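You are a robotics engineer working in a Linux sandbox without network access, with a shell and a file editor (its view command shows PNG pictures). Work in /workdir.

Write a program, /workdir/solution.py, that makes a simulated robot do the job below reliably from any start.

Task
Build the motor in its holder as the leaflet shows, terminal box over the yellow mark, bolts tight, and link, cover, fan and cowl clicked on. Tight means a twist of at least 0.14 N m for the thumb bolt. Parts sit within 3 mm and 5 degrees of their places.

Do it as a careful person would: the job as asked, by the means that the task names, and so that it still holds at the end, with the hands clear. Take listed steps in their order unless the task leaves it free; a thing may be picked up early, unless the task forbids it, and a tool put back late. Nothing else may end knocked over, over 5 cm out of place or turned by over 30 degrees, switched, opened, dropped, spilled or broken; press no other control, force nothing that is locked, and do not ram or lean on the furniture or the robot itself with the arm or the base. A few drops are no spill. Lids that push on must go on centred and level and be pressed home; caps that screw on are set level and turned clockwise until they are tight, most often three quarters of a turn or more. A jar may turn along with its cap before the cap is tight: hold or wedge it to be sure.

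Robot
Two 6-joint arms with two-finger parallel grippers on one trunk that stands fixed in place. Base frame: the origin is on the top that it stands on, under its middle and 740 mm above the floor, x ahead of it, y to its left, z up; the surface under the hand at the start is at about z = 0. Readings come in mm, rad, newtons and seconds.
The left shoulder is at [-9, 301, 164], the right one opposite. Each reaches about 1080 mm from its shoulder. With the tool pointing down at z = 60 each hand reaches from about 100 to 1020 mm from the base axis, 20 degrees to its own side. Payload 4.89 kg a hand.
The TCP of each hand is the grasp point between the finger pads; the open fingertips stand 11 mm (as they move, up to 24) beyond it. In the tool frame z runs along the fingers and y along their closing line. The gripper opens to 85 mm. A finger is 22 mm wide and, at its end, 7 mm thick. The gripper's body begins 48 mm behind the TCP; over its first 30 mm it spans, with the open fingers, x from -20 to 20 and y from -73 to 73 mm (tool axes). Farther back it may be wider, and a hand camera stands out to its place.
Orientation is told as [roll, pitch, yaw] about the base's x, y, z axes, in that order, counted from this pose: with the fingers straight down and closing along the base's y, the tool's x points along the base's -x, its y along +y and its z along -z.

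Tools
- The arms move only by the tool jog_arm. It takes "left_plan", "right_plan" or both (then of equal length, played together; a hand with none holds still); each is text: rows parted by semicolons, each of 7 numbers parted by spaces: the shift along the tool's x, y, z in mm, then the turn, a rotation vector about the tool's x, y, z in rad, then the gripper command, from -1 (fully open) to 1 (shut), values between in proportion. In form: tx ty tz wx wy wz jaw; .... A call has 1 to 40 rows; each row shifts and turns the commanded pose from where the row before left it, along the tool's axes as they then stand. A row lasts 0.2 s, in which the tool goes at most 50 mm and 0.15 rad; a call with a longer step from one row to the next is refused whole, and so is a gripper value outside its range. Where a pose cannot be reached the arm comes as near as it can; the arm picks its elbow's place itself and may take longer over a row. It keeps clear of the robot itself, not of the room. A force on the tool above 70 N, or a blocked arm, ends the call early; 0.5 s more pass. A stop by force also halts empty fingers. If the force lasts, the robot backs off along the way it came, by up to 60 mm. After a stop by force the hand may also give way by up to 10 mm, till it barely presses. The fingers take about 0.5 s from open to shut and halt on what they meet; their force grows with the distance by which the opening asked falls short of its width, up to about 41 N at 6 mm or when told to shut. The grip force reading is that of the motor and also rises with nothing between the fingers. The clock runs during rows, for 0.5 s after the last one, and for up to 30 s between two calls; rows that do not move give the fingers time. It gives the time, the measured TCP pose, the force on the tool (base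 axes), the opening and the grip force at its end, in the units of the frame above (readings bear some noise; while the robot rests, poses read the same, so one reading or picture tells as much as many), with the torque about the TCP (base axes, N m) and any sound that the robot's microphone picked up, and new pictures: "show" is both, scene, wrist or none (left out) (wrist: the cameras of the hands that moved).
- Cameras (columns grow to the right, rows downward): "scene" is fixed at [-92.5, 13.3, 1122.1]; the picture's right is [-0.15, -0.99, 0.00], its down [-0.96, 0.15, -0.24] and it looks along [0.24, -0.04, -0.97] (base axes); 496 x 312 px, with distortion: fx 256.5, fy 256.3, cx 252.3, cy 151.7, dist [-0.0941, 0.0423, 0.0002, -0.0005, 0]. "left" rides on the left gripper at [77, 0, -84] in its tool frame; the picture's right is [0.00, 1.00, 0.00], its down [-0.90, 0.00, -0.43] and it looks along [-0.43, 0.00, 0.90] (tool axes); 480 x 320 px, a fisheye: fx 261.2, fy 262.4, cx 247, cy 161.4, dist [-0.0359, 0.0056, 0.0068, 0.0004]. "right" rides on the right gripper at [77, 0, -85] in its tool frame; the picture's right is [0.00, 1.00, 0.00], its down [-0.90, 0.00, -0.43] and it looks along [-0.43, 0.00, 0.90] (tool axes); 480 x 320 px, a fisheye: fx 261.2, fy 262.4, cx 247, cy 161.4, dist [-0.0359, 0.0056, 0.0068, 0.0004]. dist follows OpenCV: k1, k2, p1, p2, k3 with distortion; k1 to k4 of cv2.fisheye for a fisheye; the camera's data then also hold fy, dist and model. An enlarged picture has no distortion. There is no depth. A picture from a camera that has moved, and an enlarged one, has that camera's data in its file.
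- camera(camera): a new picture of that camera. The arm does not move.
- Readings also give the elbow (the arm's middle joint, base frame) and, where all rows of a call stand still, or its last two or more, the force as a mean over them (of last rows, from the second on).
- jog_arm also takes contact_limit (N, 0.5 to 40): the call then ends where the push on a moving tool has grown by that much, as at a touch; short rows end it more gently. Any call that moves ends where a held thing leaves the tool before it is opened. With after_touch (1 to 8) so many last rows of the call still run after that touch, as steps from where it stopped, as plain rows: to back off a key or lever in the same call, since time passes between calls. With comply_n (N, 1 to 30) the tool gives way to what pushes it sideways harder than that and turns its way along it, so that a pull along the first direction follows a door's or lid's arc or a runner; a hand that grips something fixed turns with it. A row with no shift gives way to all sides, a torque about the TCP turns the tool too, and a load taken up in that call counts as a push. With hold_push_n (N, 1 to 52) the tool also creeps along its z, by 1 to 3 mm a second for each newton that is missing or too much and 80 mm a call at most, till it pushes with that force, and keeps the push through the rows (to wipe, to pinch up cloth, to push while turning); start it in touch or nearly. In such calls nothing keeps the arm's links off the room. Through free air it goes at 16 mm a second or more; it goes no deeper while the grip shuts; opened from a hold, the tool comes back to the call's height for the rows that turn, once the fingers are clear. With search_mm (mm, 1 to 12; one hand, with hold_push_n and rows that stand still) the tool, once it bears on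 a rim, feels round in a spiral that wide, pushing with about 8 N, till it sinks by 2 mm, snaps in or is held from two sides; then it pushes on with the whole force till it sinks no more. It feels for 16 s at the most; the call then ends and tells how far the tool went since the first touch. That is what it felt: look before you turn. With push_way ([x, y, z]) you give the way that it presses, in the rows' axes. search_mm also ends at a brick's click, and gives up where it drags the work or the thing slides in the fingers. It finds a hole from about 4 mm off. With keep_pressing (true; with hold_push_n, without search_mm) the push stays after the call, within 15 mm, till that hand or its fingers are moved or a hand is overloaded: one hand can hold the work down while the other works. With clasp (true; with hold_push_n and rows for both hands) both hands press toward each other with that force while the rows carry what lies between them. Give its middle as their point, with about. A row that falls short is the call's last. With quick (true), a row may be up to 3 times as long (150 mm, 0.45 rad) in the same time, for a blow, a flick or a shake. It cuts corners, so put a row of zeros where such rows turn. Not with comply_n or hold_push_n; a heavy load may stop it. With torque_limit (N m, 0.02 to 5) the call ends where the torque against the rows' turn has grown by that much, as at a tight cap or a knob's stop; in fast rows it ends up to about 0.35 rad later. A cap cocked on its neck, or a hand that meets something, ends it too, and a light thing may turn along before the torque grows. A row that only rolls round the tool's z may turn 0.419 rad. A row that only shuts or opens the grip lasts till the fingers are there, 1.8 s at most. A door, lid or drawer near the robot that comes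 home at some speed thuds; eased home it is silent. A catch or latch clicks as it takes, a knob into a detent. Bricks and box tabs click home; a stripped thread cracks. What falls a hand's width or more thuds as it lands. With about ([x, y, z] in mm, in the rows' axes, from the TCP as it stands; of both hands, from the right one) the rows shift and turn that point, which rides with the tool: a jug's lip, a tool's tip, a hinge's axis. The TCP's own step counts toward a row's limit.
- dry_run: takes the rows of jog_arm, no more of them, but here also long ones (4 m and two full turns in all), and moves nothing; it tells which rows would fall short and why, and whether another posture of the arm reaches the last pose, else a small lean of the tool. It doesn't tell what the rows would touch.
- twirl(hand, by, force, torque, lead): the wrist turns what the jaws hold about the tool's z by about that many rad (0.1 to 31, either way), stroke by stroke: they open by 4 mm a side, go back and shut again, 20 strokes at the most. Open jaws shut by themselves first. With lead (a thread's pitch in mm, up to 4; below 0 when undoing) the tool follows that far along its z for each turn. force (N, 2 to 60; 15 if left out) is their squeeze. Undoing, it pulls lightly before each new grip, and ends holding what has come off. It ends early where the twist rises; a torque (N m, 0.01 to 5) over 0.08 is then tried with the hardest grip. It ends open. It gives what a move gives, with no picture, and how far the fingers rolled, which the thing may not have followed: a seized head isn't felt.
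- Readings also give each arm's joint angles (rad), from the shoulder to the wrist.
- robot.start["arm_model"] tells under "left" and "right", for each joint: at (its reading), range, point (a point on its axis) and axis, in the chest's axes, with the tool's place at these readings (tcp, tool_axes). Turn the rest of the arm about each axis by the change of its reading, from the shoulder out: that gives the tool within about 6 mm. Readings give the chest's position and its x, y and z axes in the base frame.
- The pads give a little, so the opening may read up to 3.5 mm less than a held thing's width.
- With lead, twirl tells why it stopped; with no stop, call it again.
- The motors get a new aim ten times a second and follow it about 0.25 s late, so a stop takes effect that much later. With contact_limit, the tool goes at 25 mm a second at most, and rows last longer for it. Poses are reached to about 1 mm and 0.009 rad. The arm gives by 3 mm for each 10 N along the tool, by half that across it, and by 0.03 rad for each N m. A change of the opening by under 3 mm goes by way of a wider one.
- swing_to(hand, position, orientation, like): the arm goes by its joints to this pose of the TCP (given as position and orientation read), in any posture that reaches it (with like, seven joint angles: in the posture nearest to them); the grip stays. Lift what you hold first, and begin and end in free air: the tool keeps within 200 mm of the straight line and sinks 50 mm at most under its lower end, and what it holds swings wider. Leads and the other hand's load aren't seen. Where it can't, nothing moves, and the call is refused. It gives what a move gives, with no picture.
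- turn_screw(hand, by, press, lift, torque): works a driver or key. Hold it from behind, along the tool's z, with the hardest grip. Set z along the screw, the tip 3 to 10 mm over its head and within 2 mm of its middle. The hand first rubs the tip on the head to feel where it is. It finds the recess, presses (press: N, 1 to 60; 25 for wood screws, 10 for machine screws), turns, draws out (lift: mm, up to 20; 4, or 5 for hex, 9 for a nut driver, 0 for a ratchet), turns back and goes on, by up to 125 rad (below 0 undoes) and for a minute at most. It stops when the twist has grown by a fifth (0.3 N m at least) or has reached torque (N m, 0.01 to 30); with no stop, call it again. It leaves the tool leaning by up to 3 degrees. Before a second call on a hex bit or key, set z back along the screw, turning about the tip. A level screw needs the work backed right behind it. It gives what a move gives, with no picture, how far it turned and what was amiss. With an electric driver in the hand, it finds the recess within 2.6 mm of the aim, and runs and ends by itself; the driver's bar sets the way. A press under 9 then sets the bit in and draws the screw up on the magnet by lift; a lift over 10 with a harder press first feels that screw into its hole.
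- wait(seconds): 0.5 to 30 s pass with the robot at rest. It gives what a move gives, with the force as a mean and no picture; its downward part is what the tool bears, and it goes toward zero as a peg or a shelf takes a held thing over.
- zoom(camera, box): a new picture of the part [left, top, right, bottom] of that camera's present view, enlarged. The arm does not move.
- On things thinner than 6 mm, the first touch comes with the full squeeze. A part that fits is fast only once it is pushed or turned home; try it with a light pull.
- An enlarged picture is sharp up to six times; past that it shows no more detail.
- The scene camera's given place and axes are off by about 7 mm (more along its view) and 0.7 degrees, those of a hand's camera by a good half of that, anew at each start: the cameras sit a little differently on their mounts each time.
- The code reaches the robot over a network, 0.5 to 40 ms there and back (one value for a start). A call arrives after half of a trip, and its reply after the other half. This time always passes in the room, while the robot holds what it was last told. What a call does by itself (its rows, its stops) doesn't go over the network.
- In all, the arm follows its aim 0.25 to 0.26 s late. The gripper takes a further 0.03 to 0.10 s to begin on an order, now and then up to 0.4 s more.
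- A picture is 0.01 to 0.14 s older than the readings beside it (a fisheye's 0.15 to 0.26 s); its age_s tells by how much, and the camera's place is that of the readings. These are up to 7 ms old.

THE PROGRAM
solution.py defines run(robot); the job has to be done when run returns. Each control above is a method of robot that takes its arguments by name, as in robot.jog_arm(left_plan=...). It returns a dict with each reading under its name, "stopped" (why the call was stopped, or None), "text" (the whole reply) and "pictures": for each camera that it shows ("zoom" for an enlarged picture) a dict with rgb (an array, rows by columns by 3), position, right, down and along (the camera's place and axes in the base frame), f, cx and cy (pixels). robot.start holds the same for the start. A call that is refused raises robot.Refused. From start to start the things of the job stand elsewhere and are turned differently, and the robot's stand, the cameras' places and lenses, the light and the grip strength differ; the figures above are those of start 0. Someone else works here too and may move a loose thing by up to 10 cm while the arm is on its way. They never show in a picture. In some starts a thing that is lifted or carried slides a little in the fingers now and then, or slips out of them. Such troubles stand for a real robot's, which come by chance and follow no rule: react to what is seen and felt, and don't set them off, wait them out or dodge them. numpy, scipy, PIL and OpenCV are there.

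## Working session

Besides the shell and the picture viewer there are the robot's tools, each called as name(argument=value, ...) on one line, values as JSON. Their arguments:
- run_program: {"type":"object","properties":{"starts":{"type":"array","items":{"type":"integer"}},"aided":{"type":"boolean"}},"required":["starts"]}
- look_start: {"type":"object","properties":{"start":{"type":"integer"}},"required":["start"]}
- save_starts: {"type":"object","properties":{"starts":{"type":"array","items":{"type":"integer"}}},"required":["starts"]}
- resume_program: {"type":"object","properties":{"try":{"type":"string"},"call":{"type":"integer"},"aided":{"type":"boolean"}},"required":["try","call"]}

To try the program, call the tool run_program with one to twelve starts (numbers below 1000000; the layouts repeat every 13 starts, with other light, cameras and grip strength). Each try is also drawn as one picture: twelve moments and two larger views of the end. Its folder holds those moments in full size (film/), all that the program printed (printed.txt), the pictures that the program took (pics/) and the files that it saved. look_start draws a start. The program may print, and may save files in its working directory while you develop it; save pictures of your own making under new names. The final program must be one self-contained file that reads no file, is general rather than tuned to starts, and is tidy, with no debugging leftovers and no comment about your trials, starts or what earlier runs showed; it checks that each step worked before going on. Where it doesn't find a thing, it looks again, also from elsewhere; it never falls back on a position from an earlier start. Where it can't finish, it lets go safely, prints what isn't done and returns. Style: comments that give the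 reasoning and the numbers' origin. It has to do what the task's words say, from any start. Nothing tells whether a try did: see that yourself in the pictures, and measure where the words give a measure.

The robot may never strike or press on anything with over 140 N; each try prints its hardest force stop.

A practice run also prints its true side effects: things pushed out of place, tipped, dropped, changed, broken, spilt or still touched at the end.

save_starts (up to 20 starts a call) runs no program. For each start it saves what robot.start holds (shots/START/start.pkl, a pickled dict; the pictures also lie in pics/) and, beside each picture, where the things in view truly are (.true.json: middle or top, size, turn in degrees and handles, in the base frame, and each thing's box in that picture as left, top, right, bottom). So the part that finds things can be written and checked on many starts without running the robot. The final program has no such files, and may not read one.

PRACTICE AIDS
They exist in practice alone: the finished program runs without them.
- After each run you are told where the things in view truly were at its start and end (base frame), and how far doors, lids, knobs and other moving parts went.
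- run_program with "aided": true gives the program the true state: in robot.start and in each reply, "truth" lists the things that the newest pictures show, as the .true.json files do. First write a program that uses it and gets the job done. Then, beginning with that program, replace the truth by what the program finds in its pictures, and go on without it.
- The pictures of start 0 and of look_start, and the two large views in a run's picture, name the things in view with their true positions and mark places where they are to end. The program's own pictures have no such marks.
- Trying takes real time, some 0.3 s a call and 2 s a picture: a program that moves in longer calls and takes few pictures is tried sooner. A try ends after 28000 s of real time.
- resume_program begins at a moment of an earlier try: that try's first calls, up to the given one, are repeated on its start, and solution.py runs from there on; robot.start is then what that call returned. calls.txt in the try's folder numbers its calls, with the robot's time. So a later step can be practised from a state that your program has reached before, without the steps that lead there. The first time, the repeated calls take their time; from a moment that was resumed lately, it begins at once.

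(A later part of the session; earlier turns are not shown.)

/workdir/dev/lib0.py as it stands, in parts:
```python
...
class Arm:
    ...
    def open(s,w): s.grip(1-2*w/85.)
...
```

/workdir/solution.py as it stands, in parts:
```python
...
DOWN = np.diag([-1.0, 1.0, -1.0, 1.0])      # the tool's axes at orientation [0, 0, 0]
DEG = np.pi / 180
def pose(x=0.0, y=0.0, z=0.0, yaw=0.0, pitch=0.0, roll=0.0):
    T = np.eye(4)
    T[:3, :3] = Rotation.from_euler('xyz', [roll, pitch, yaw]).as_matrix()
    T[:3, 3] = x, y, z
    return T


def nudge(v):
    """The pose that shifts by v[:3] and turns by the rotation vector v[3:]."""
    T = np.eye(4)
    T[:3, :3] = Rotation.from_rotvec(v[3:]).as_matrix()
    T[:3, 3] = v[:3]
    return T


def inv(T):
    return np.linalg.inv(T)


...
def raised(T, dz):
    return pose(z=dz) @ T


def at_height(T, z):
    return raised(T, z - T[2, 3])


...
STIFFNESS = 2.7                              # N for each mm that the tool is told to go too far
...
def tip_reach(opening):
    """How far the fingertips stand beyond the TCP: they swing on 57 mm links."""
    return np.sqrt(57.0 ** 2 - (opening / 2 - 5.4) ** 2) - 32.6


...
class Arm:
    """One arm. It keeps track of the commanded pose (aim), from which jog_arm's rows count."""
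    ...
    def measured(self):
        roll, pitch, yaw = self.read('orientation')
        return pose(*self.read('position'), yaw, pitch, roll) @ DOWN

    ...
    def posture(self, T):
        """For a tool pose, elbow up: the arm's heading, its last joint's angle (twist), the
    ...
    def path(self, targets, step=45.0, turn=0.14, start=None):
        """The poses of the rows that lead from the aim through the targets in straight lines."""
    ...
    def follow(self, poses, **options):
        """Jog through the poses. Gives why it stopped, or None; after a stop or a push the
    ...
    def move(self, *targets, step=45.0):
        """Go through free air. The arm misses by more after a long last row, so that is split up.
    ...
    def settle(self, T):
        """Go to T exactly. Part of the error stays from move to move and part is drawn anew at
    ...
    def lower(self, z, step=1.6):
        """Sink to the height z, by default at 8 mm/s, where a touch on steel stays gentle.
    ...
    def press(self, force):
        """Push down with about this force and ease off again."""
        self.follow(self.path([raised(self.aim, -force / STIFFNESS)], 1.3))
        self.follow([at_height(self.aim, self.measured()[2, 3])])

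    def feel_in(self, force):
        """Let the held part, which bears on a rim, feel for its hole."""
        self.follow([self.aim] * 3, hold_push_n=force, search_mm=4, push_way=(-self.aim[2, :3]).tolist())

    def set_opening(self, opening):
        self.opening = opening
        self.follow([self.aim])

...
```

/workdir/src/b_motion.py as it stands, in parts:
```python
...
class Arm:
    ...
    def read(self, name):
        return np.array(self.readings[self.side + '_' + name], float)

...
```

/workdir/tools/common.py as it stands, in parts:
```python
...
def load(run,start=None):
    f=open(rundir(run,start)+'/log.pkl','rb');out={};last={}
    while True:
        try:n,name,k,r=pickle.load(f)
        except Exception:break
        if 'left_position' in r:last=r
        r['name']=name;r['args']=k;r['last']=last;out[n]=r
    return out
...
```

```bash
cd /workdir; cat dev/e9.py; grep -o "heard: [a-z, ]*" runs/023_start0/out.txt runs/027_start35/out.txt | tr '\n' ' '; grep -n -E "heard|link: fitted|cover: fitted" runs/032_start49/out.txt | cut -c1-140; sed -n '165,170p' runs/032_start49/calls.txt | cut -c1-150; python - <<'E'
exec(open('/workdir/tools/common.py').read())
L=load(32,49);n=[n for n in L if 'snap' in str(L[n].get('heard'))][0]
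print([t for t in L[n]['truth'] if 'link' in t['name']])
E
```

```text
def run(robot):
    rd=dict(robot.start);R=Arm(robot,'right',rd);L=Arm(robot,'left',rd)
    def look(A,X,rad):
        Xc=apply(inv(A.measured()@MOUNT),X);r=np.hypot(*Xc[:2])+1e-9
        u=[247,161]+259*np.arctan2(r,Xc[2])*Xc[:2]/r;h=max(36,261*np.arctan(rad/norm(Xc)))
        u=np.clip(u,h,[480-h,320-h]);robot.zoom(camera=A.side,box=[int(c) for c in np.r_[u-h,u+h]])
    for A in (L,R): A.move(at_height(A.aim,420))
    for A,B in ((R,L),(L,R)):
        B.move(*B.parking_way())
        if A is L:A.move(*A.parking_way()[::-1])
        for y in (70,-270):
            y*=A.sign
            A.move(pose(190,y+60*A.sign,420,-A.sign*90*DEG)@DOWN)
            for x in (70,310):look(A,[x,y,0],200)
runs/023_start0/out.txt:heard: snap  runs/023_start0/out.txt:heard: pop  runs/023_start0/out.txt:heard: snap  runs/027_start35/out.txt:heard: snap runs/027_start35/out.txt:heard: thud runs/027_start35/out.txt:heard: pop  runs/027_start35/out.txt:heard: snap  runs/027_start35/out.txt:heard: thud runs/027_start35/out.txt:heard: thud  163:   #129 194s jog_a r [161.8, -28.9, 101.5] [-0.002, 0.202, -0.004] F [0.3, 0.1, 1.5] T [-0.07, -0.15, 0.0] w 21.9 41.7 {'contact_limit':
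171:link: fitted
191:   #151 221s jog_a r [156.0, -29.0, 95.6] [0.0, 0.0, -0.007] F [1.4, -0.3, 0.3] T [-0.03, -0.02, -0.03] w 30.2 41.8 {'contact_limit': 6}
199:cover: fitted
463:   #380 607s jog_a l [198.1, -29.9, 141.6] [0.001, -0.003, -2.098] F [0.2, 0.4, 0.3] T [0.08, 0.02, 0.02] w 14.0 42.0 {'contact_limit': 
494:   #405 633s jog_a l [198.2, -26.4, 131.6] [-0.002, -0.215, -1.574] F [0.4, -0.2, 1.5] T [-0.08, 0.08, 0.03] w 56.2 42.0 {'contact_limit
165 236.8 s jog_arm
166 236.8 s zoom
167 238.4 s jog_arm
168 241.6 s jog_arm
169 241.6 s zoom
170 242.8 s jog_arm
[{'name': 'delta link', 'centre': [157.0, -29.0, 77.0], 'size': [22.0, 16.0, 20.0], 'yaw': -90.0, 'tilt': 0, 'foot_top_z': [67.0, 87.0]}]
```

```bash
cd /workdir; cat > dev/e10.py <<'E'
def run(robot):
    np.set_printoptions(precision=2,suppress=True,linewidth=200)
    rd=dict(robot.start);A=Arm(robot,'right',rd);A.opening=0;TR={}
    def st(tag,always=True):
        for t in rd.get('truth',[]):TR[t['name'].split()[-1]]=t
        h=A.heard.replace('None','');A.heard=''
        if always or h:print(tag,'F',A.read('force').round().astype(int),'T',A.read('ft_torque'),*['%s %d/%d'%(np.array(TR[k]['centre'],int),TR[k]['tilt'],TR[k]['yaw']) for k in names],h)
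        return h
    names=['stator','link']
    H=A.aim.copy()
    def reclick():
        for up in 0,1.5,3,6,12:
            A.move(raised(H,up),step=5);A.lower(H[2,3]-4);A.press(18)
            if 'snap' in st(' reclick up %.1f'%up,False):return
        print(' no snap')
    def trial(name,v,c,n=9):
        P=pose(*c)
        for i in range(1,n+1):
            A.follow([P@nudge(np.array(v,float)*i)@inv(P)@H]*2)
            if 'pop' in st('%s %d'%(name,i),i%3==0):
                A.move(H,step=5);st(' back',False);reclick();return
        A.move(H,step=5);st(' back, no pop')
    T=[('-x',[-.8,0,0,0,0,0]),('+y',[0,.8,0,0,0,0]),('twist',[0,0,0,0,0,.025]),('tilt y',[0,0,0,0,-.025,0]),('tilt x',[0,0,0,.025,0,0])]
    for n,v in T:trial('link '+n,v,[157,-29,70])
    A.set_opening(32);A.move(raised(H,45))
    c=TR['cover'];G=pose(*c['centre'][:2],6+tip_reach(30),(c['yaw']+90)*DEG)@DOWN
    if abs(A.posture(G)['twist'])>2.5:G=G@pose(yaw=np.pi)
    A.opening=44;A.move(at_height(G,150));A.settle(at_height(G,60));A.lower(G[2,3],3);A.set_opening(0);A.move(at_height(G,150))
    names=['stator','link','cover']
    H=pose(157,-29,66.5+6+tip_reach(30))@DOWN
    A.move(at_height(H,150));A.settle(raised(H,26));st('hover')
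    for d in (-1.5,-1.5),(1.5,1.5),(-2.5,0),(0,2.5),(-2.5,-2.5),(2.5,0):
        A.settle(pose(*d,26)@H);A.lower(H[2,3]+3);h=st('cover at %s'%(d,))
        if A.aim[2,3]>H[2,3]+4:
            A.follow(A.path([raised(A.aim,-5)],1.3));h+=st('  pressed')
        if h:break
        A.move(at_height(A.aim,H[2,3]+26),step=6)
    if 'snap' not in h:
        A.move(at_height(A.aim,H[2,3]+26),step=6);A.settle(raised(H,26));A.lower(H[2,3]-4);A.press(18)
        if 'snap' not in st('cover on'):A.feel_in(20);st('felt')
    H=A.aim=A.measured()
    for n,v in T[::-1]:
        trial('cover '+n,v,[157,-29,70])
    A.move(raised(H,3),step=2);A.follow([A.aim]*3);st('lift 3')
E
cat src/*.py dev/e10.py > solution.py
```

```text
(no output)
```

resume_program(try="032_start49", call=131, aided=true)

```text
start 49: the program ran to its end; ended at 359 s after 144 calls; force stops 0; side effects: motor hood is still touched; picture: runs/035_start49/film.png
truly, at the start (base frame, mm): drive shield middle [150.0, 128.0, 9.0], turned -66.0 degrees; ball bearing middle [223.0, 299.0, 17.0], turned -81.0 degrees; small stator middle [265.0, 162.0, 20.0], turned -82.0 degrees; rotor middle [281.0, -251.0, 58.0], turned -115.0 degrees; spacer sleeve middle [325.0, 315.0, 18.0], turned -81.0 degrees; ball bearing middle [274.0, 307.0, 17.0], turned -81.0 degrees; rear shield middle [25.0, -142.0, 13.0], turned -122.0 degrees; thumb bolt middle [305.0, -200.0, 42.0], turned -115.0 degrees; thumb bolt middle [257.0, -301.0, 42.0], turned -115.0 degrees; delta link middle [17.0, 166.0, 10.0], turned -84.0 degrees; terminal cover middle [148.0, 220.0, 13.0], turned -105.0 degrees; fan middle [135.0, -173.0, 9.0], turned -67.0 degrees; fan cowl middle [91.0, -287.0, 13.0], turned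 -88.0 degrees; leaflet middle [508.0, -43.0, 133.0], turned -88.0 degrees; safety goggles middle [528.0, -490.0, 37.0], turned -105.0 degrees; drilled block middle [281.0, -251.0, 17.0], turned -115.0 degrees
truly, at the end (base frame, mm): drive shield middle [198.0, -30.0, 43.0], turned -90.0 degrees; ball bearing middle [198.0, -30.0, 52.0], turned -80.0 degrees; small stator middle [185.0, -29.0, 68.0], turned -90.0 degrees; rotor middle [281.0, -251.0, 58.0], turned -115.0 degrees; spacer sleeve middle [325.0, 315.0, 18.0], turned -81.0 degrees; ball bearing middle [274.0, 307.0, 17.0], turned -81.0 degrees; rear shield middle [25.0, -142.0, 13.0], turned -122.0 degrees; thumb bolt middle [305.0, -200.0, 42.0], turned -115.0 degrees; thumb bolt middle [257.0, -301.0, 42.0], turned -115.0 degrees; delta link middle [156.0, -29.0, 78.0], turned -90.0 degrees; terminal cover middle [156.0, -27.0, 98.0], turned -90.0 degrees; fan middle [135.0, -173.0, 9.0], turned -67.0 degrees; fan cowl middle [91.0, -287.0, 13.0], turned -88.0 degrees; drilled block middle [281.0, -251.0, 17.0], turned -115.0 degrees; leaflet middle [508.0, -43.0, 133.0], turned -88.0 degrees; bearing plate middle [274.0, 307.0, 9.0], turned -81.0 degrees
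ver at (-2.5, 0) F [1 1 1] T [ 0.05 -0.03  0.02] [185 -31  68] 0/-90 [156 -31  77] 0/-90 [154 -29  86] 0/-90 
  pressed F [ 0 -1 10] T [-0.07 -0.06 -0.03] [185 -31  68] 0/-90 [156 -31  77] 0/-90 [154 -29  85] 0/-90 
cover at (0, 2.5) F [ 0 -1  0] T [-0.01 -0.01  0.04] [185 -31  68] 0/-90 [156 -31  77] 0/-90 [156 -27 100] 0/-90 popsnap
  pressed F [-2 -2 10] T [-0.23  0.01 -0.01] [185 -31  68] 0/-90 [156 -31  77] 0/-90 [156 -26  99] 0/-90 
cover tilt x 3 F [-2 -1 13] T [-0.18 -0.03  0.01] [184 -31  68] 1/-90 [156 -31  77] 1/-90 [156 -28 100] 4/-90 
cover tilt x 6 F [-2  1 14] T [-0.1  -0.02  0.  ] [184 -31  68] 2/-90 [156 -31  76] 2/-90 [157 -30 101] 8/-90 
cover tilt x 9 F [0 1 0] T [0.02 0.01 0.  ] [185 -31  68] 0/-90 [156 -31  77] 0/-90 [156 -33  94] 12/-90 
 back, no pop F [-1 -1  0] T [0.01 0.   0.  ] [185 -30  68] 0/-91 [157 -29  77] 0/-91 [156 -27  95] 0/-90 
cover tilt y 3 F [0 0 0] T [-0.01 -0.01  0.02] [185 -29  68] 0/-90 [157 -29  77] 0/-90 [155 -27  94] 4/-90 
cover tilt y 6 F [-1  0  0] T [ 0.01 -0.01 -0.03] [185 -29  68] 0/-90 [156 -29  77] 4/-90 [152 -27  94] 9/-90 pop
 no snap
cover twist 3 F [ 1 -1  0] T [0.02 0.01 0.03] [185 -29  68] 0/-90 [156 -28  78] 0/-90 [156 -27  95] 0/-86 
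cover twist 6 F [0 0 0] T [ 0.    0.   -0.01] [185 -29  68] 0/-90 [157 -28  78] 0/-89 [156 -28  95] 0/-82 
cover twist 9 F [ 0  0 -1] T [-0.04  0.03 -0.02] [185 -29  68] 0/-90 [156 -28  78] 3/-87 [156 -27  95] 0/-77 
 back, no pop F [ 0 -1  0] T [-0.03  0.01  0.  ] [185 -29  68] 0/-90 [156 -28  78] 0/-89 [156 -27  95] 0/-90 
cover +y 3 F [ 1 -1  1] T [-0.04 -0.02  0.01] [185 -29  68] 0/-90 [156 -28  79] 4/-90 [156 -25  96] 0/-90 
cover +y 6 F [ 1 -4  2] T [-0.19 -0.11  0.03] [185 -28  68] 1/-91 [157 -26  78] 7/-90 [156 -23  95] 0/-90 
cover +y 9 F [ 1 -4  2] T [-0.15 -0.03 -0.02] [185 -27  69] 3/-91 [156 -24  78] 11/-90 [157 -21  96] 1/-90 
 back, no pop F [1 0 0] T [0.01 0.01 0.  ] [185 -28  68] 0/-91 [157 -28  78] 0/-90 [156 -27  95] 0/-90 
cover -x 3 F [ 1  0 -1] T [ 0.01 -0.03 -0.01] [185 -29  68] 0/-91 [156 -28  78] 3/-90 [154 -28  95] 0/-90 
cover -x 6 F [ 2 -1  1] T [-0.02 -0.09  0.03] [185 -29  68] 0/-90 [155 -29  79] 5/-89 [152 -27  96] 0/-90 
cover -x 9 F [ 2 -1  0] T [-0.01 -0.09 -0.01] [185 -29  68] 0/-90 [155 -29  79] 7/-89 [149 -27  96] 0/-90 
 back, no pop F [ 0 -1  0] T [ 0.03  0.02 -0.02] [185 -29  68] 0/-90 [156 -29  78] 0/-90 [156 -27  96] 0/-90 
lift 3 F [0 0 0] T [ 0.02 -0.01  0.03] [185 -29  68] 0/-90 [156 -29  78] 0/-90 [156 -27  98] 0/-90
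```

```bash
cd /workdir; head -40 runs/035_start49/printed.txt | sed -E 's/ +/ /g'
```

```text
link -x 3 F [ 8 -1 -1] T [-0.07 -0.29 0.26] [185 -29 68] 0/-90 [156 -29 77] 0/-90 
link -x 6 F [16 0 -4] T [ 0.03 -0.6 0.28] [184 -29 68] 1/-90 [156 -29 77] 1/-90 
link -x 9 F [19 0 -5] T [ 0.02 -0.72 0.29] [184 -29 68] 2/-90 [156 -29 77] 1/-90 
 back, no pop F [4 1 0] T [-0.08 -0.19 0.18] [185 -29 68] 0/-90 [156 -29 77] 0/-90 
link +y 3 F [ 3 -6 3] T [-0.15 -0.21 0.03] [185 -28 68] 0/-91 [157 -28 77] 0/-90 
link +y 6 F [ 1 -9 6] T [-0.3 -0.2 -0.09] [185 -28 68] 1/-91 [157 -27 77] 0/-91 
link +y 9 F [ 1 -14 3] T [-0.64 -0.14 -0.13] [185 -27 69] 2/-91 [157 -26 77] 1/-91 
 back, no pop F [ 2 -1 0] T [-0.03 -0.09 0.05] [185 -29 68] 0/-91 [157 -28 77] 0/-90 
link twist 3 F [ 2 -2 0] T [-0.04 -0.15 -0.58] [186 -29 68] 0/-89 [157 -29 77] 0/-87 
link twist 6 F [ 2 -3 0] T [-0.09 -0.02 -1.08] [186 -29 68] 0/-89 [157 -29 77] 0/-87 
link twist 9 F [ 3 -2 0] T [-0.21 0.02 -0.96] [186 -29 68] 0/-89 [157 -30 77] 0/-87 
 back, no pop F [0 0 1] T [-0.03 -0.07 0.28] [185 -29 68] 0/-91 [157 -29 77] 0/-91 
link tilt y 3 F [-2 1 -4] T [0.06 0.24 0.29] [185 -29 69] 3/-91 [156 -29 76] 3/-91 
link tilt y 6 F [-6 0 -3] T [-0.04 0.47 0.24] [183 -29 70] 7/-91 [154 -29 75] 7/-91 
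link tilt y 9 F [-5 0 -3] T [0.03 0.42 0.01] [183 -29 72] 11/-91 [154 -29 75] 11/-91 
 back, no pop F [-1 -1 3] T [-0.1 -0.17 0.19] [186 -29 68] 0/-91 [157 -29 77] 1/-91 
link tilt x 3 F [-2 -2 7] T [-0.52 -0.13 0.05] [185 -30 69] 2/-91 [157 -30 78] 3/-91 
link tilt x 6 F [-3 -2 9] T [-0.5 -0.13 -0.09] [186 -31 71] 6/-92 [157 -31 79] 6/-91 
link tilt x 9 F [-5 -4 13] T [-0.71 -0.08 -0.11] [186 -32 72] 8/-92 [157 -32 80] 9/-91 
 back, no pop F [-6 -2 8] T [ 0.26 -0.1 0. ] [185 -29 73] 5/-91 [156 -28 79] 4/-91 
hover F [0 0 0] T [0.03 0. 0.02] [185 -31 68] 0/-90 [157 -31 77] 0/-89 [157 -29 105] 0/-90 
cover at (-1.5, -1.5) F [0 0 1] T [0.04 0.02 0.02] [185 -31 68] 0/-90 [157 -31 77] 0/-90 [155 -30 85] 0/-90 
 pressed F [-1 0 13] T [ 0. -0.11 0.01] [185 -31 68] 1/-90 [157 -31 77] 1/-90 [155 -30 85] 0/-90 
cover at (1.5, 1.5) F [0 0 0] T [-0.04 0. -0.03] [185 -31 68] 0/-90 [156 -31 77] 0/-90 [158 -28 101] 0/-90 
 pressed F [-2 -2 12] T [-0.06 -0.08 0. ] [185 -31 68] 0/-90 [156 -31 77] 0/-90 [158 -27 100] 0/-90 
cover at (-2.5, 0) F [1 1 1] T [ 0.05 -0.03 0.02] [185 -31 68] 0/-90 [156 -31 77] 0/-90 [154 -29 86] 0/-90 
 pressed F [ 0 -1 10] T [-0.07 -0.06 -0.03] [185 -31 68] 0/-90 [156 -31 77] 0/-90 [154 -29 85] 0/-90 
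cover at (0, 2.5) F [ 0 -1 0] T [-0.01 -0.01 0.04] [185 -31 68] 0/-90 [156 -31 77] 0/-90 [156 -27 100] 0/-90 popsnap
 pressed F [-2 -2 10] T [-0.23 0.01 -0.01] [185 -31 68] 0/-90 [156 -31 77] 0/-90 [156 -26 99] 0/-90 
cover tilt x 3 F [-2 -1 13] T [-0.18 -0.03 0.01] [184 -31 68] 1/-90 [156 -31 77] 1/-90 [156 -28 100] 4/-90 
cover tilt x 6 F [-2 1 14] T [-0.1 -0.02 0. ] [184 -31 68] 2/-90 [156 -31 76] 2/-90 [157 -30 101] 8/-90 
cover tilt x 9 F [0 1 0] T [0.02 0.01 0. ] [185 -31 68] 0/-90 [156 -31 77] 0/-90 [156 -33 94] 12/-90 
 back, no pop F [-1 -1 0] T [0.01 0. 0. ] [185 -30 68] 0/-91 [157 -29 77] 0/-91 [156 -27 95] 0/-90 
cover tilt y 3 F [0 0 0] T [-0.01 -0.01 0.02] [185 -29 68] 0/-90 [157 -29 77] 0/-90 [155 -27 94] 4/-90 
cover tilt y 6 F [-1 0 0] T [ 0.01 -0.01 -0.03] [185 -29 68] 0/-90 [156 -29 77] 4/-90 [152 -27 94] 9/-90 pop
 no snap
cover twist 3 F [ 1 -1 0] T [0.02 0.01 0.03] [185 -29 68] 0/-90 [156 -28 78] 0/-90 [156 -27 95] 0/-86 
cover twist 6 F [0 0 0] T [ 0. 0. -0.01] [185 -29 68] 0/-90 [157 -28 78] 0/-89 [156 -28 95] 0/-82 
cover twist 9 F [ 0 0 -1] T [-0.04 0.03 -0.02] [185 -29 68] 0/-90 [156 -28 78] 3/-87 [156 -27 95] 0/-77 
 back, no pop F [ 0 -1 0] T [-0.03 0.01 0. ] [185 -29 68] 0/-90 [156 -28 78] 0/-89 [156 -27 95] 0/-90 
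```

```bash
cd /workdir; cat > dev/e11.py <<'E'
def run(robot):
    np.set_printoptions(precision=2,suppress=True,linewidth=200)
    rd=dict(robot.start);A=Arm(robot,'right',rd);A.opening=0;TR={}
    def st(tag,always=True):
        for t in rd.get('truth',[]):TR[t['name'].split()[-1]]=t
        h=A.heard.replace('None','');A.heard=''
        if always or h:print(tag,'F',A.read('force').round().astype(int),'T',A.read('ft_torque'),*['%s %d/%d'%(np.array(TR[k]['centre'],int),TR[k]['tilt'],TR[k]['yaw']) for k in names],h)
        return h
    names=['stator','cover']
    H=A.aim.copy()
    def reclick():
        A.move(raised(H,4),step=5);A.follow([A.aim]*3);st(' lifted 4')
        for i in range(1,16):
            A.follow([raised(H,4-.7*i)]*3)
            if 'snap' in st(' down to %.1f'%(4-.7*i),first[0]):first[0]=False;A.move(H);return
        print(' no snap')
    first=[True]
    def trial(name,v,c,n=9):
        P=pose(*c)
        for i in range(1,n+1):
            A.follow([P@nudge(np.array(v,float)*i)@inv(P)@H]*2)
            if 'pop' in st('%s %d'%(name,i),i%3==0):
                A.move(raised(A.aim,2),step=5);st(' up',False);reclick();return
        A.move(H,step=5);st(' back, no pop',False)
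    for n,v,c in [('tilt +y',[0,0,0,0,.03,0],[157,-29,70]),('tilt +y rim',[0,0,0,0,.03,0],[169,-29,66]),('tilt +x',[0,0,0,.03,0,0],[157,-44,66]),('twist',[0,0,0,0,0,.03],[157,-29,70]),
                  ('twist+up',[0,0,.4,0,0,.03],[157,-29,70]),('+x',[.8,0,0,0,0,0],[0,0,0]),('-x',[-.8,0,0,0,0,0],[0,0,0]),('tilt +y rim',[0,0,0,0,.03,0],[169,-29,66])]:
        trial('cover '+n,v,c)
    A.move(raised(H,3),step=2);A.follow([A.aim]*3);st('lift 3')
E
cat src/*.py dev/e11.py > solution.py
```

```text
(no output)
```

resume_program(try="032_start49", call=153, aided=true)

```text
start 49: the program ran to its end; ended at 301 s after 82 calls; force stops 0; side effects: motor hood is still touched; picture: runs/036_start49/film.png
truly, at the start (base frame, mm): drive shield middle [150.0, 128.0, 9.0], turned -66.0 degrees; ball bearing middle [223.0, 299.0, 17.0], turned -81.0 degrees; small stator middle [265.0, 162.0, 20.0], turned -82.0 degrees; rotor middle [281.0, -251.0, 58.0], turned -115.0 degrees; spacer sleeve middle [325.0, 315.0, 18.0], turned -81.0 degrees; ball bearing middle [274.0, 307.0, 17.0], turned -81.0 degrees; rear shield middle [25.0, -142.0, 13.0], turned -122.0 degrees; thumb bolt middle [305.0, -200.0, 42.0], turned -115.0 degrees; thumb bolt middle [257.0, -301.0, 42.0], turned -115.0 degrees; delta link middle [17.0, 166.0, 10.0], turned -84.0 degrees; terminal cover middle [148.0, 220.0, 13.0], turned -105.0 degrees; fan middle [135.0, -173.0, 9.0], turned -67.0 degrees; fan cowl middle [91.0, -287.0, 13.0], turned -88.0 degrees; leaflet middle [508.0, -43.0, 133.0], turned -88.0 degrees; safety goggles middle [528.0, -490.0, 37.0], turned -105.0 degrees; drilled block middle [281.0, -251.0, 17.0], turned -115.0 degrees
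truly, at the end (base frame, mm): drive shield middle [198.0, -30.0, 43.0], turned -90.0 degrees; small stator middle [187.0, -28.0, 77.0], turned -90.0 degrees; rotor middle [281.0, -251.0, 58.0], turned -115.0 degrees; spacer sleeve middle [325.0, 315.0, 18.0], turned -81.0 degrees; ball bearing middle [274.0, 307.0, 17.0], turned -81.0 degrees; rear shield middle [25.0, -142.0, 13.0], turned -122.0 degrees; thumb bolt middle [257.0, -301.0, 42.0], turned -115.0 degrees; terminal cover middle [157.0, -28.0, 82.0], turned -90.0 degrees; fan middle [135.0, -173.0, 9.0], turned -67.0 degrees; fan cowl middle [91.0, -287.0, 13.0], turned -88.0 degrees; drilled block middle [281.0, -251.0, 17.0], turned -115.0 degrees; leaflet middle [508.0, -43.0, 133.0], turned -88.0 degrees; bearing plate middle [274.0, 307.0, 9.0], turned -81.0 degrees
cover tilt +y 3 F [-1 -1  9] T [-0.04 -0.63 -0.07] [187 -29  70] 3/-90 [159 -29  82] 4/-90 
cover tilt +y 6 F [-4  0 10] T [-0.03 -0.64  0.03] [187 -29  71] 4/-90 [160 -28  83] 4/-91 
cover tilt +y 9 F [-3  0 11] T [-0.04 -0.63  0.  ] [187 -29  71] 4/-90 [160 -28  83] 4/-90 
cover tilt +y rim 3 F [-6  0  0] T [0.06 0.22 0.19] [186 -29  72] 4/-90 [156 -29  81] 4/-90 
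cover tilt +y rim 6 F [-8  2  7] T [0.   0.   0.06] [187 -29  73] 0/-90 [158 -29  84] 0/-90 
cover tilt +y rim 9 F [-4  0  5] T [-0.03 -0.28  0.18] [188 -29  71] 5/-90 [160 -29  84] 5/-90 
cover tilt +x 3 F [ 0  0 -2] T [-0.02  0.03 -0.01] [187 -30  75] 11/-90 [157 -31  81] 11/-90 
cover tilt +x 6 F [0 0 2] T [-0.27 -0.22 -0.02] [187 -31  78] 14/-90 [157 -32  84] 14/-90 
cover tilt +x 9 F [-4 -2  7] T [-0.45 -0.27 -0.25] [187 -33  81] 18/-90 [157 -34  86] 18/-91 
cover twist 3 F [ 0  0 -3] T [-0.03  0.12  0.02] [186 -26  74] 10/-85 [157 -29  79] 10/-85 
cover twist 6 F [ 0  1 -3] T [-0.01  0.13  0.02] [186 -23  74] 9/-80 [157 -28  80] 10/-80 
cover twist 9 F [ 0 -3  1] T [-0.07  0.04 -0.12] [186 -22  74] 10/-75 [157 -29  80] 10/-75 
cover twist+up 3 F [ 0  0 -4] T [-0.01  0.1   0.03] [186 -26  75] 10/-85 [157 -29  80] 10/-85 
cover twist+up 6 F [-1 -1 -2] T [0.   0.11 0.05] [186 -24  76] 10/-80 [157 -29  82] 10/-80 
cover twist+up 9 F [ 0  0 -3] T [-0.02  0.13 -0.03] [186 -21  78] 10/-75 [157 -29  83] 10/-75 
cover +x 3 F [ 0 -1 -3] T [ 0.    0.09 -0.05] [190 -28  74] 9/-90 [160 -28  80] 10/-90 
cover +x 6 F [ 0  0 -1] T [-0.04  0.07 -0.03] [192 -29  74] 9/-90 [162 -29  80] 10/-90 
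cover +x 9 F [0 1 0] T [ 0.04  0.06 -0.03] [194 -28  74] 10/-90 [164 -28  80] 10/-90 
cover -x 3 F [ 1  0 -3] T [0.   0.14 0.  ] [185 -28  74] 10/-90 [156 -28  80] 10/-90 
cover -x 6 F [-1 -1 -3] T [-0.03  0.1   0.01] [182 -29  74] 10/-90 [153 -28  79] 10/-90 
cover -x 9 F [-1  1 -2] T [-0.02  0.11  0.03] [180 -28  74] 10/-90 [150 -28  80] 10/-90 
cover tilt +y rim 3 F [0 0 0] T [ 0.05 -0.01  0.  ] [187 -29  73] 5/-90 [158 -29  82] 5/-90 
cover tilt +y rim 6 F [-1 -2  7] T [ 0.13 -0.43 -0.04] [190 -28  75] 1/-90 [161 -28  85] 0/-90 
cover tilt +y rim 9 F [ 2 -3 12] T [ 0.14 -0.7  -0.04] [191 -28  76] 4/-90 [163 -28  89] 4/-91 
lift 3 F [ 0  0 -3] T [0.04 0.14 0.02] [187 -28  77] 9/-90 [157 -28  82] 10/-90
```

```bash
cd /workdir; head -60 runs/036_start49/printed.txt | sed -E 's/ +/ /g'
```

```text
cover tilt +y 3 F [-1 -1 9] T [-0.04 -0.63 -0.07] [187 -29 70] 3/-90 [159 -29 82] 4/-90 
cover tilt +y 6 F [-4 0 10] T [-0.03 -0.64 0.03] [187 -29 71] 4/-90 [160 -28 83] 4/-91 
cover tilt +y 9 F [-3 0 11] T [-0.04 -0.63 0. ] [187 -29 71] 4/-90 [160 -28 83] 4/-90 
cover tilt +y rim 3 F [-6 0 0] T [0.06 0.22 0.19] [186 -29 72] 4/-90 [156 -29 81] 4/-90 
cover tilt +y rim 6 F [-8 2 7] T [0. 0. 0.06] [187 -29 73] 0/-90 [158 -29 84] 0/-90 
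cover tilt +y rim 9 F [-4 0 5] T [-0.03 -0.28 0.18] [188 -29 71] 5/-90 [160 -29 84] 5/-90 
cover tilt +x 3 F [ 0 0 -2] T [-0.02 0.03 -0.01] [187 -30 75] 11/-90 [157 -31 81] 11/-90 
cover tilt +x 6 F [0 0 2] T [-0.27 -0.22 -0.02] [187 -31 78] 14/-90 [157 -32 84] 14/-90 
cover tilt +x 9 F [-4 -2 7] T [-0.45 -0.27 -0.25] [187 -33 81] 18/-90 [157 -34 86] 18/-91 
cover twist 3 F [ 0 0 -3] T [-0.03 0.12 0.02] [186 -26 74] 10/-85 [157 -29 79] 10/-85 
cover twist 6 F [ 0 1 -3] T [-0.01 0.13 0.02] [186 -23 74] 9/-80 [157 -28 80] 10/-80 
cover twist 9 F [ 0 -3 1] T [-0.07 0.04 -0.12] [186 -22 74] 10/-75 [157 -29 80] 10/-75 
cover twist+up 3 F [ 0 0 -4] T [-0.01 0.1 0.03] [186 -26 75] 10/-85 [157 -29 80] 10/-85 
cover twist+up 6 F [-1 -1 -2] T [0. 0.11 0.05] [186 -24 76] 10/-80 [157 -29 82] 10/-80 
cover twist+up 9 F [ 0 0 -3] T [-0.02 0.13 -0.03] [186 -21 78] 10/-75 [157 -29 83] 10/-75 
cover +x 3 F [ 0 -1 -3] T [ 0. 0.09 -0.05] [190 -28 74] 9/-90 [160 -28 80] 10/-90 
cover +x 6 F [ 0 0 -1] T [-0.04 0.07 -0.03] [192 -29 74] 9/-90 [162 -29 80] 10/-90 
cover +x 9 F [0 1 0] T [ 0.04 0.06 -0.03] [194 -28 74] 10/-90 [164 -28 80] 10/-90 
cover -x 3 F [ 1 0 -3] T [0. 0.14 0. ] [185 -28 74] 10/-90 [156 -28 80] 10/-90 
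cover -x 6 F [-1 -1 -3] T [-0.03 0.1 0.01] [182 -29 74] 10/-90 [153 -28 79] 10/-90 
cover -x 9 F [-1 1 -2] T [-0.02 0.11 0.03] [180 -28 74] 10/-90 [150 -28 80] 10/-90 
cover tilt +y rim 3 F [0 0 0] T [ 0.05 -0.01 0. ] [187 -29 73] 5/-90 [158 -29 82] 5/-90 
cover tilt +y rim 6 F [-1 -2 7] T [ 0.13 -0.43 -0.04] [190 -28 75] 1/-90 [161 -28 85] 0/-90 
cover tilt +y rim 9 F [ 2 -3 12] T [ 0.14 -0.7 -0.04] [191 -28 76] 4/-90 [163 -28 89] 4/-91 
lift 3 F [ 0 0 -3] T [0.04 0.14 0.02] [187 -28 77] 9/-90 [157 -28 82] 10/-90 
```

```bash
cd /workdir; sed -n 188,191p runs/032_start49/out.txt | cut -c1-120; cat > dev/e12.py <<'E'
def run(robot):
    np.set_printoptions(precision=2,suppress=True,linewidth=200)
    rd=dict(robot.start);A=Arm(robot,'right',rd);A.opening=0;TR={}
    def st(tag,always=True):
        for t in rd.get('truth',[]):TR[t['name'].split()[-1]]=t
        h=A.heard.replace('None','');A.heard=''
        if always or h:print(tag,'t%.0f'%rd['clock'],'F',A.read('force').round().astype(int),*['%s %d'%(np.array(TR[k]['centre'],int),TR[k]['tilt']) for k in names],h)
        return h
    names=['link','cover']
    H=pose(156,-29,95.3)@DOWN
    for d in (3,0),(0,3),(-3,0),(0,-3),(1.5,1.5),(-1.5,1.5),(-1.5,-1.5),(1.5,-1.5),(2.5,2.5),(-2.5,-2.5):
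        A.settle(pose(*d,26)@H);A.lower(H[2,3]+4);h=st('cover at %s'%(d,))
        for k in range(2):
            if A.aim[2,3]>H[2,3]+4.5:
                A.feel_in(3);h+=st('  felt '+str(rd['stopped'])[30:70])
        if h and h!='popsnap':break
        A.move(at_height(A.aim,H[2,3]+26),step=6)
    else:
        A.settle(raised(H,26));A.lower(H[2,3]+8)
        for i in range(1,22):
            A.follow([raised(H,8-.7*i)]*3)
            if 'snap' in st(' down to %.1f'%(8-.7*i)):break
    names=['stator','cover']
    if A.aim[2,3]<H[2,3]+2:
        H=A.aim=A.measured()
        for dz in 5,10,20:
            A.follow([raised(H,dz)],quick=True);
            if st('jerk %d'%dz):break
            A.lower(H[2,3]);st('back')
E
cat src/*.py dev/e12.py > solution.py
```

```text
  FIT #148 sight_slid COVER share 0.68 mid [156.8 -29.9 116.7] tilt 0.2 yaw 90 d [ 0.   0.1 10.1] cpu 0.1
   #149 216s jog_a r [156.3, -29.8, 120.0] [0.002, -0.002, -0.007] F [0.5, 0.1, 0.2] T [0.0, 0.01, 0.02] w 30.2 41.8  
   #150 217s jog_a r [156.8, -28.9, 120.2] [0.002, -0.002, -0.007] F [-0.2, 0.1, -0.8] T [-0.01, 0.01, 0.0] w 30.2 42.4 
   #151 221s jog_a r [156.0, -29.0, 95.6] [0.0, 0.0, -0.007] F [1.4, -0.3, 0.3] T [-0.03, -0.02, -0.03] w 30.2 41.8 {'co
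```

resume_program(try="032_start49", call=150, aided=true)

```text
start 49: the program ran to its end; ended at 241 s after 11 calls; force stops 0; side effects: motor hood is still touched; picture: runs/037_start49/film.png
truly, at the start (base frame, mm): drive shield middle [150.0, 128.0, 9.0], turned -66.0 degrees; ball bearing middle [223.0, 299.0, 17.0], turned -81.0 degrees; small stator middle [265.0, 162.0, 20.0], turned -82.0 degrees; rotor middle [281.0, -251.0, 58.0], turned -115.0 degrees; spacer sleeve middle [325.0, 315.0, 18.0], turned -81.0 degrees; ball bearing middle [274.0, 307.0, 17.0], turned -81.0 degrees; rear shield middle [25.0, -142.0, 13.0], turned -122.0 degrees; thumb bolt middle [305.0, -200.0, 42.0], turned -115.0 degrees; thumb bolt middle [257.0, -301.0, 42.0], turned -115.0 degrees; delta link middle [17.0, 166.0, 10.0], turned -84.0 degrees; terminal cover middle [148.0, 220.0, 13.0], turned -105.0 degrees; fan middle [135.0, -173.0, 9.0], turned -67.0 degrees; fan cowl middle [91.0, -287.0, 13.0], turned -88.0 degrees; leaflet middle [508.0, -43.0, 133.0], turned -88.0 degrees; safety goggles middle [528.0, -490.0, 37.0], turned -105.0 degrees; drilled block middle [281.0, -251.0, 17.0], turned -115.0 degrees
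truly, at the end (base frame, mm): drive shield middle [198.0, -30.0, 43.0], turned -90.0 degrees; small stator middle [185.0, -31.0, 69.0], turned -90.0 degrees; rotor middle [281.0, -251.0, 58.0], turned -115.0 degrees; spacer sleeve middle [325.0, 315.0, 18.0], turned -81.0 degrees; ball bearing middle [274.0, 307.0, 17.0], turned -81.0 degrees; rear shield middle [25.0, -142.0, 13.0], turned -122.0 degrees; thumb bolt middle [257.0, -301.0, 42.0], turned -115.0 degrees; terminal cover middle [156.0, -31.0, 79.0], turned -90.0 degrees; fan middle [135.0, -173.0, 9.0], turned -67.0 degrees; fan cowl middle [91.0, -287.0, 13.0], turned -88.0 degrees; drilled block middle [281.0, -251.0, 17.0], turned -115.0 degrees; leaflet middle [508.0, -43.0, 133.0], turned -88.0 degrees; bearing plate middle [274.0, 307.0, 9.0], turned -81.0 degrees
cover at (3, 0) t221 F [-1  0  2] [156 -29  77] 0 [160 -29 100] 0 
  felt  it sank and bears again, or is held fro t229 F [0 0 2] [156 -29  77] 0 [156 -31  85] 0 
  felt  it sank and bears again, or is held fro t232 F [1 0 1] [156 -31  77] 0 [156 -31  79] 0 snap
jerk 5 t233 F [ 0  0 -3] [185 -31  72] 0 [156 -31  83] 0 
back t234 F [ 0  0 -2] [185 -31  68] 0 [156 -31  79] 0 
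jerk 10 t235 F [ 0  0 -3] [185 -31  77] 0 [156 -31  88] 0 
back t237 F [ 0  0 -2] [185 -31  68] 0 [156 -31  79] 0 
jerk 20 t238 F [ 1  1 -3] [184 -31  88] 0 [156 -31  99] 0 
back t241 F [-1  0 -4] [185 -31  69] 0 [156 -31  79] 0
```

```bash
cd /workdir; head -60 runs/037_start49/printed.txt | sed -E 's/ +/ /g'
```

```text
cover at (3, 0) t221 F [-1 0 2] [156 -29 77] 0 [160 -29 100] 0 
 felt it sank and bears again, or is held fro t229 F [0 0 2] [156 -29 77] 0 [156 -31 85] 0 
 felt it sank and bears again, or is held fro t232 F [1 0 1] [156 -31 77] 0 [156 -31 79] 0 snap
jerk 5 t233 F [ 0 0 -3] [185 -31 72] 0 [156 -31 83] 0 
back t234 F [ 0 0 -2] [185 -31 68] 0 [156 -31 79] 0 
jerk 10 t235 F [ 0 0 -3] [185 -31 77] 0 [156 -31 88] 0 
back t237 F [ 0 0 -2] [185 -31 68] 0 [156 -31 79] 0 
jerk 20 t238 F [ 1 1 -3] [184 -31 88] 0 [156 -31 99] 0 
back t241 F [-1 0 -4] [185 -31 69] 0 [156 -31 79] 0 
```

```bash
cd /workdir; cat > dev/e13.py <<'E'
def run(robot):
    np.set_printoptions(precision=2,suppress=True,linewidth=200)
    rd=dict(robot.start);A=Arm(robot,'right',rd);A.opening=0;TR={};out=open('out.txt','w',buffering=1)
    def st(tag,always=True):
        for t in rd.get('truth',[]):TR[t['name'].split()[-1]]=t
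        h=A.heard.replace('None','');A.heard=''
        if always or h:print(tag,'F',A.read('force').round().astype(int),np.array(TR['cover']['centre'],int)-np.array(TR['link']['centre'],int)-[0,0,2],TR['link']['tilt'],h,end=' | ',file=out)
        return h
    H=pose(156,-29,95.3)@DOWN
    def fix():
        for d in (0,9),(0,-9),(7,0),(-7,0):
            A.move(at_height(A.aim,H[2,3]+28),step=6);A.settle(pose(*d,26)@H);A.lower(H[2,3]+14);A.press(16)
            if st('fix').endswith('snap'):A.move(at_height(A.aim,H[2,3]+28),step=6);return True
    def side():
        for a in range(0,360,45):
            u=np.array([np.cos(a*DEG),np.sin(a*DEG)]);u/=np.abs(u).max()
            A.move(at_height(H,A.aim[2,3]));A.lower(H[2,3]+9)
            for r in 2,3,4,5:
                A.follow([pose(*u*r,9)@H]*2)
                if st('side %d r%d'%(a,r),r==5).endswith('pop'):fix();break
            print(file=out)
    side()
    A.move(at_height(H,A.aim[2,3]))
    for r in 3.5,2.2,1.8:
      for a in range(0,360,45):
        u=np.array([np.cos(a*DEG),np.sin(a*DEG)]);u/=np.abs(u).max()
        A.move(at_height(A.aim,H[2,3]+26),step=6);st('',False)
        c=(np.array(TR['link']['centre'])-[156.5,-29,0])[:2]
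        A.settle(pose(*c+u*r,26)@H);A.lower(H[2,3]+5);h=st('land %d r%.1f'%(a,r))
        if A.aim[2,3]>H[2,3]+5.5 and np.abs(np.subtract(TR['cover']['centre'],TR['link']['centre'])[:2]).max()>1 and not h.endswith('pop'):
            A.follow(A.path([raised(A.aim,-18/STIFFNESS)],1.3));h=st('press')
        if h.endswith('pop'):fix()
        print(file=out)
        if TR['cover']['centre'][2]<81:return
E
cat src/*.py dev/e13.py > solution.py
```

```text
(no output)
```

resume_program(try="032_start49", call=150, aided=true)

```text
start 49: the program ran to its end; ended at 382 s after 130 calls; force stops 0; side effects: motor hood is still touched; picture: runs/038_start49/film.png
truly, at the start (base frame, mm): drive shield middle [150.0, 128.0, 9.0], turned -66.0 degrees; ball bearing middle [223.0, 299.0, 17.0], turned -81.0 degrees; small stator middle [265.0, 162.0, 20.0], turned -82.0 degrees; rotor middle [281.0, -251.0, 58.0], turned -115.0 degrees; spacer sleeve middle [325.0, 315.0, 18.0], turned -81.0 degrees; ball bearing middle [274.0, 307.0, 17.0], turned -81.0 degrees; rear shield middle [25.0, -142.0, 13.0], turned -122.0 degrees; thumb bolt middle [305.0, -200.0, 42.0], turned -115.0 degrees; thumb bolt middle [257.0, -301.0, 42.0], turned -115.0 degrees; delta link middle [17.0, 166.0, 10.0], turned -84.0 degrees; terminal cover middle [148.0, 220.0, 13.0], turned -105.0 degrees; fan middle [135.0, -173.0, 9.0], turned -67.0 degrees; fan cowl middle [91.0, -287.0, 13.0], turned -88.0 degrees; leaflet middle [508.0, -43.0, 133.0], turned -88.0 degrees; safety goggles middle [528.0, -490.0, 37.0], turned -105.0 degrees; drilled block middle [281.0, -251.0, 17.0], turned -115.0 degrees
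truly, at the end (base frame, mm): drive shield middle [198.0, -31.0, 43.0], turned -90.0 degrees; ball bearing middle [198.0, -30.0, 52.0], turned -81.0 degrees; small stator middle [185.0, -32.0, 68.0], turned -89.0 degrees; rotor middle [281.0, -251.0, 58.0], turned -115.0 degrees; spacer sleeve middle [325.0, 315.0, 18.0], turned -81.0 degrees; ball bearing middle [274.0, 307.0, 17.0], turned -81.0 degrees; rear shield middle [25.0, -142.0, 13.0], turned -122.0 degrees; thumb bolt middle [257.0, -301.0, 42.0], turned -115.0 degrees; terminal cover middle [157.0, -32.0, 80.0], turned -90.0 degrees; fan middle [135.0, -173.0, 9.0], turned -67.0 degrees; fan cowl middle [91.0, -287.0, 13.0], turned -88.0 degrees; drilled block middle [281.0, -251.0, 17.0], turned -115.0 degrees; leaflet middle [508.0, -43.0, 133.0], turned -88.0 degrees; bearing plate middle [274.0, 307.0, 9.0], turned -81.0 degrees
```

```bash
cd /workdir; cat runs/038_start49/out.txt | sed -E 's/ +/ /g'
```

```text
side 0 r5 F [-4 1 0] [1 0 8] 1 | 
side 45 r5 F [-6 -4 2] [1 2 8] 1 | 
side 90 r5 F [ 0 -4 0] [-1 2 9] 1 | 
side 135 r3 F [ 4 -1 1] [-2 1 9] 3 pop | fix F [-1 0 4] [-1 9 21] 0 snap | 
side 180 r3 F [2 0 1] [-1 -1 8] 2 pop | fix F [1 0 5] [ 0 9 20] 0 snap | 
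side 225 r5 F [2 0 0] [-2 -1 10] 6 | 
side 270 r5 F [1 2 0] [-2 -2 8] 0 | 
side 315 r5 F [-6 3 0] [ 1 -2 8] 1 | 
land 0 r3.5 F [-1 0 1] [ 3 0 22] 0 | press F [-3 -3 19] [ 4 1 21] 0 | 
land 45 r3.5 F [0 0 1] [ 4 4 22] 0 | press F [-3 -4 19] [ 4 4 21] 0 | 
land 90 r3.5 F [0 0 0] [ 0 3 21] 0 | press F [-4 -3 16] [ 0 4 20] 0 | 
land 135 r3.5 F [0 0 1] [-3 3 21] 0 | press F [-2 -3 16] [-3 3 20] 0 | 
land 180 r3.5 F [0 0 0] [-4 0 21] 0 | press F [-4 -3 16] [-4 0 20] 0 | 
land 225 r3.5 F [0 0 0] [-4 -4 21] 0 | press F [-2 -2 16] [-2 -3 20] 1 | 
land 270 r3.5 F [0 0 1] [ 0 -3 21] 0 | press F [-2 0 15] [ 1 -3 20] 1 | 
land 315 r3.5 F [0 0 1] [ 4 -4 21] 0 | press F [-3 -4 16] [ 4 -3 21] 0 | 
land 0 r2.2 F [0 0 0] [ 2 0 21] 0 | press F [-1 -1 14] [ 2 0 21] 0 | 
land 45 r2.2 F [0 0 2] [ 2 2 21] 0 | press F [-2 -3 15] [ 3 2 21] 0 | 
land 90 r2.2 F [0 0 1] [0 2 7] 0 | press F [-3 -4 17] [1 1 7] 1 pop | fix F [0 0 2] [-2 11 21] 0 snap | 
land 135 r2.2 F [0 0 0] [-2 1 7] 0 | press F [-3 -5 18] [-2 1 6] 1 | 
land 180 r2.2 F [ 0 -1 0] [-1 0 7] 0 | 
land 225 r2.2 F [0 0 0] [-2 -2 20] 0 | press F [1 1 0] [-2 -2 13] 0 | 
land 270 r2.2 F [0 0 0] [-1 -2 7] 0 | press F [0 2 1] [0 0 1] 0 | 
```

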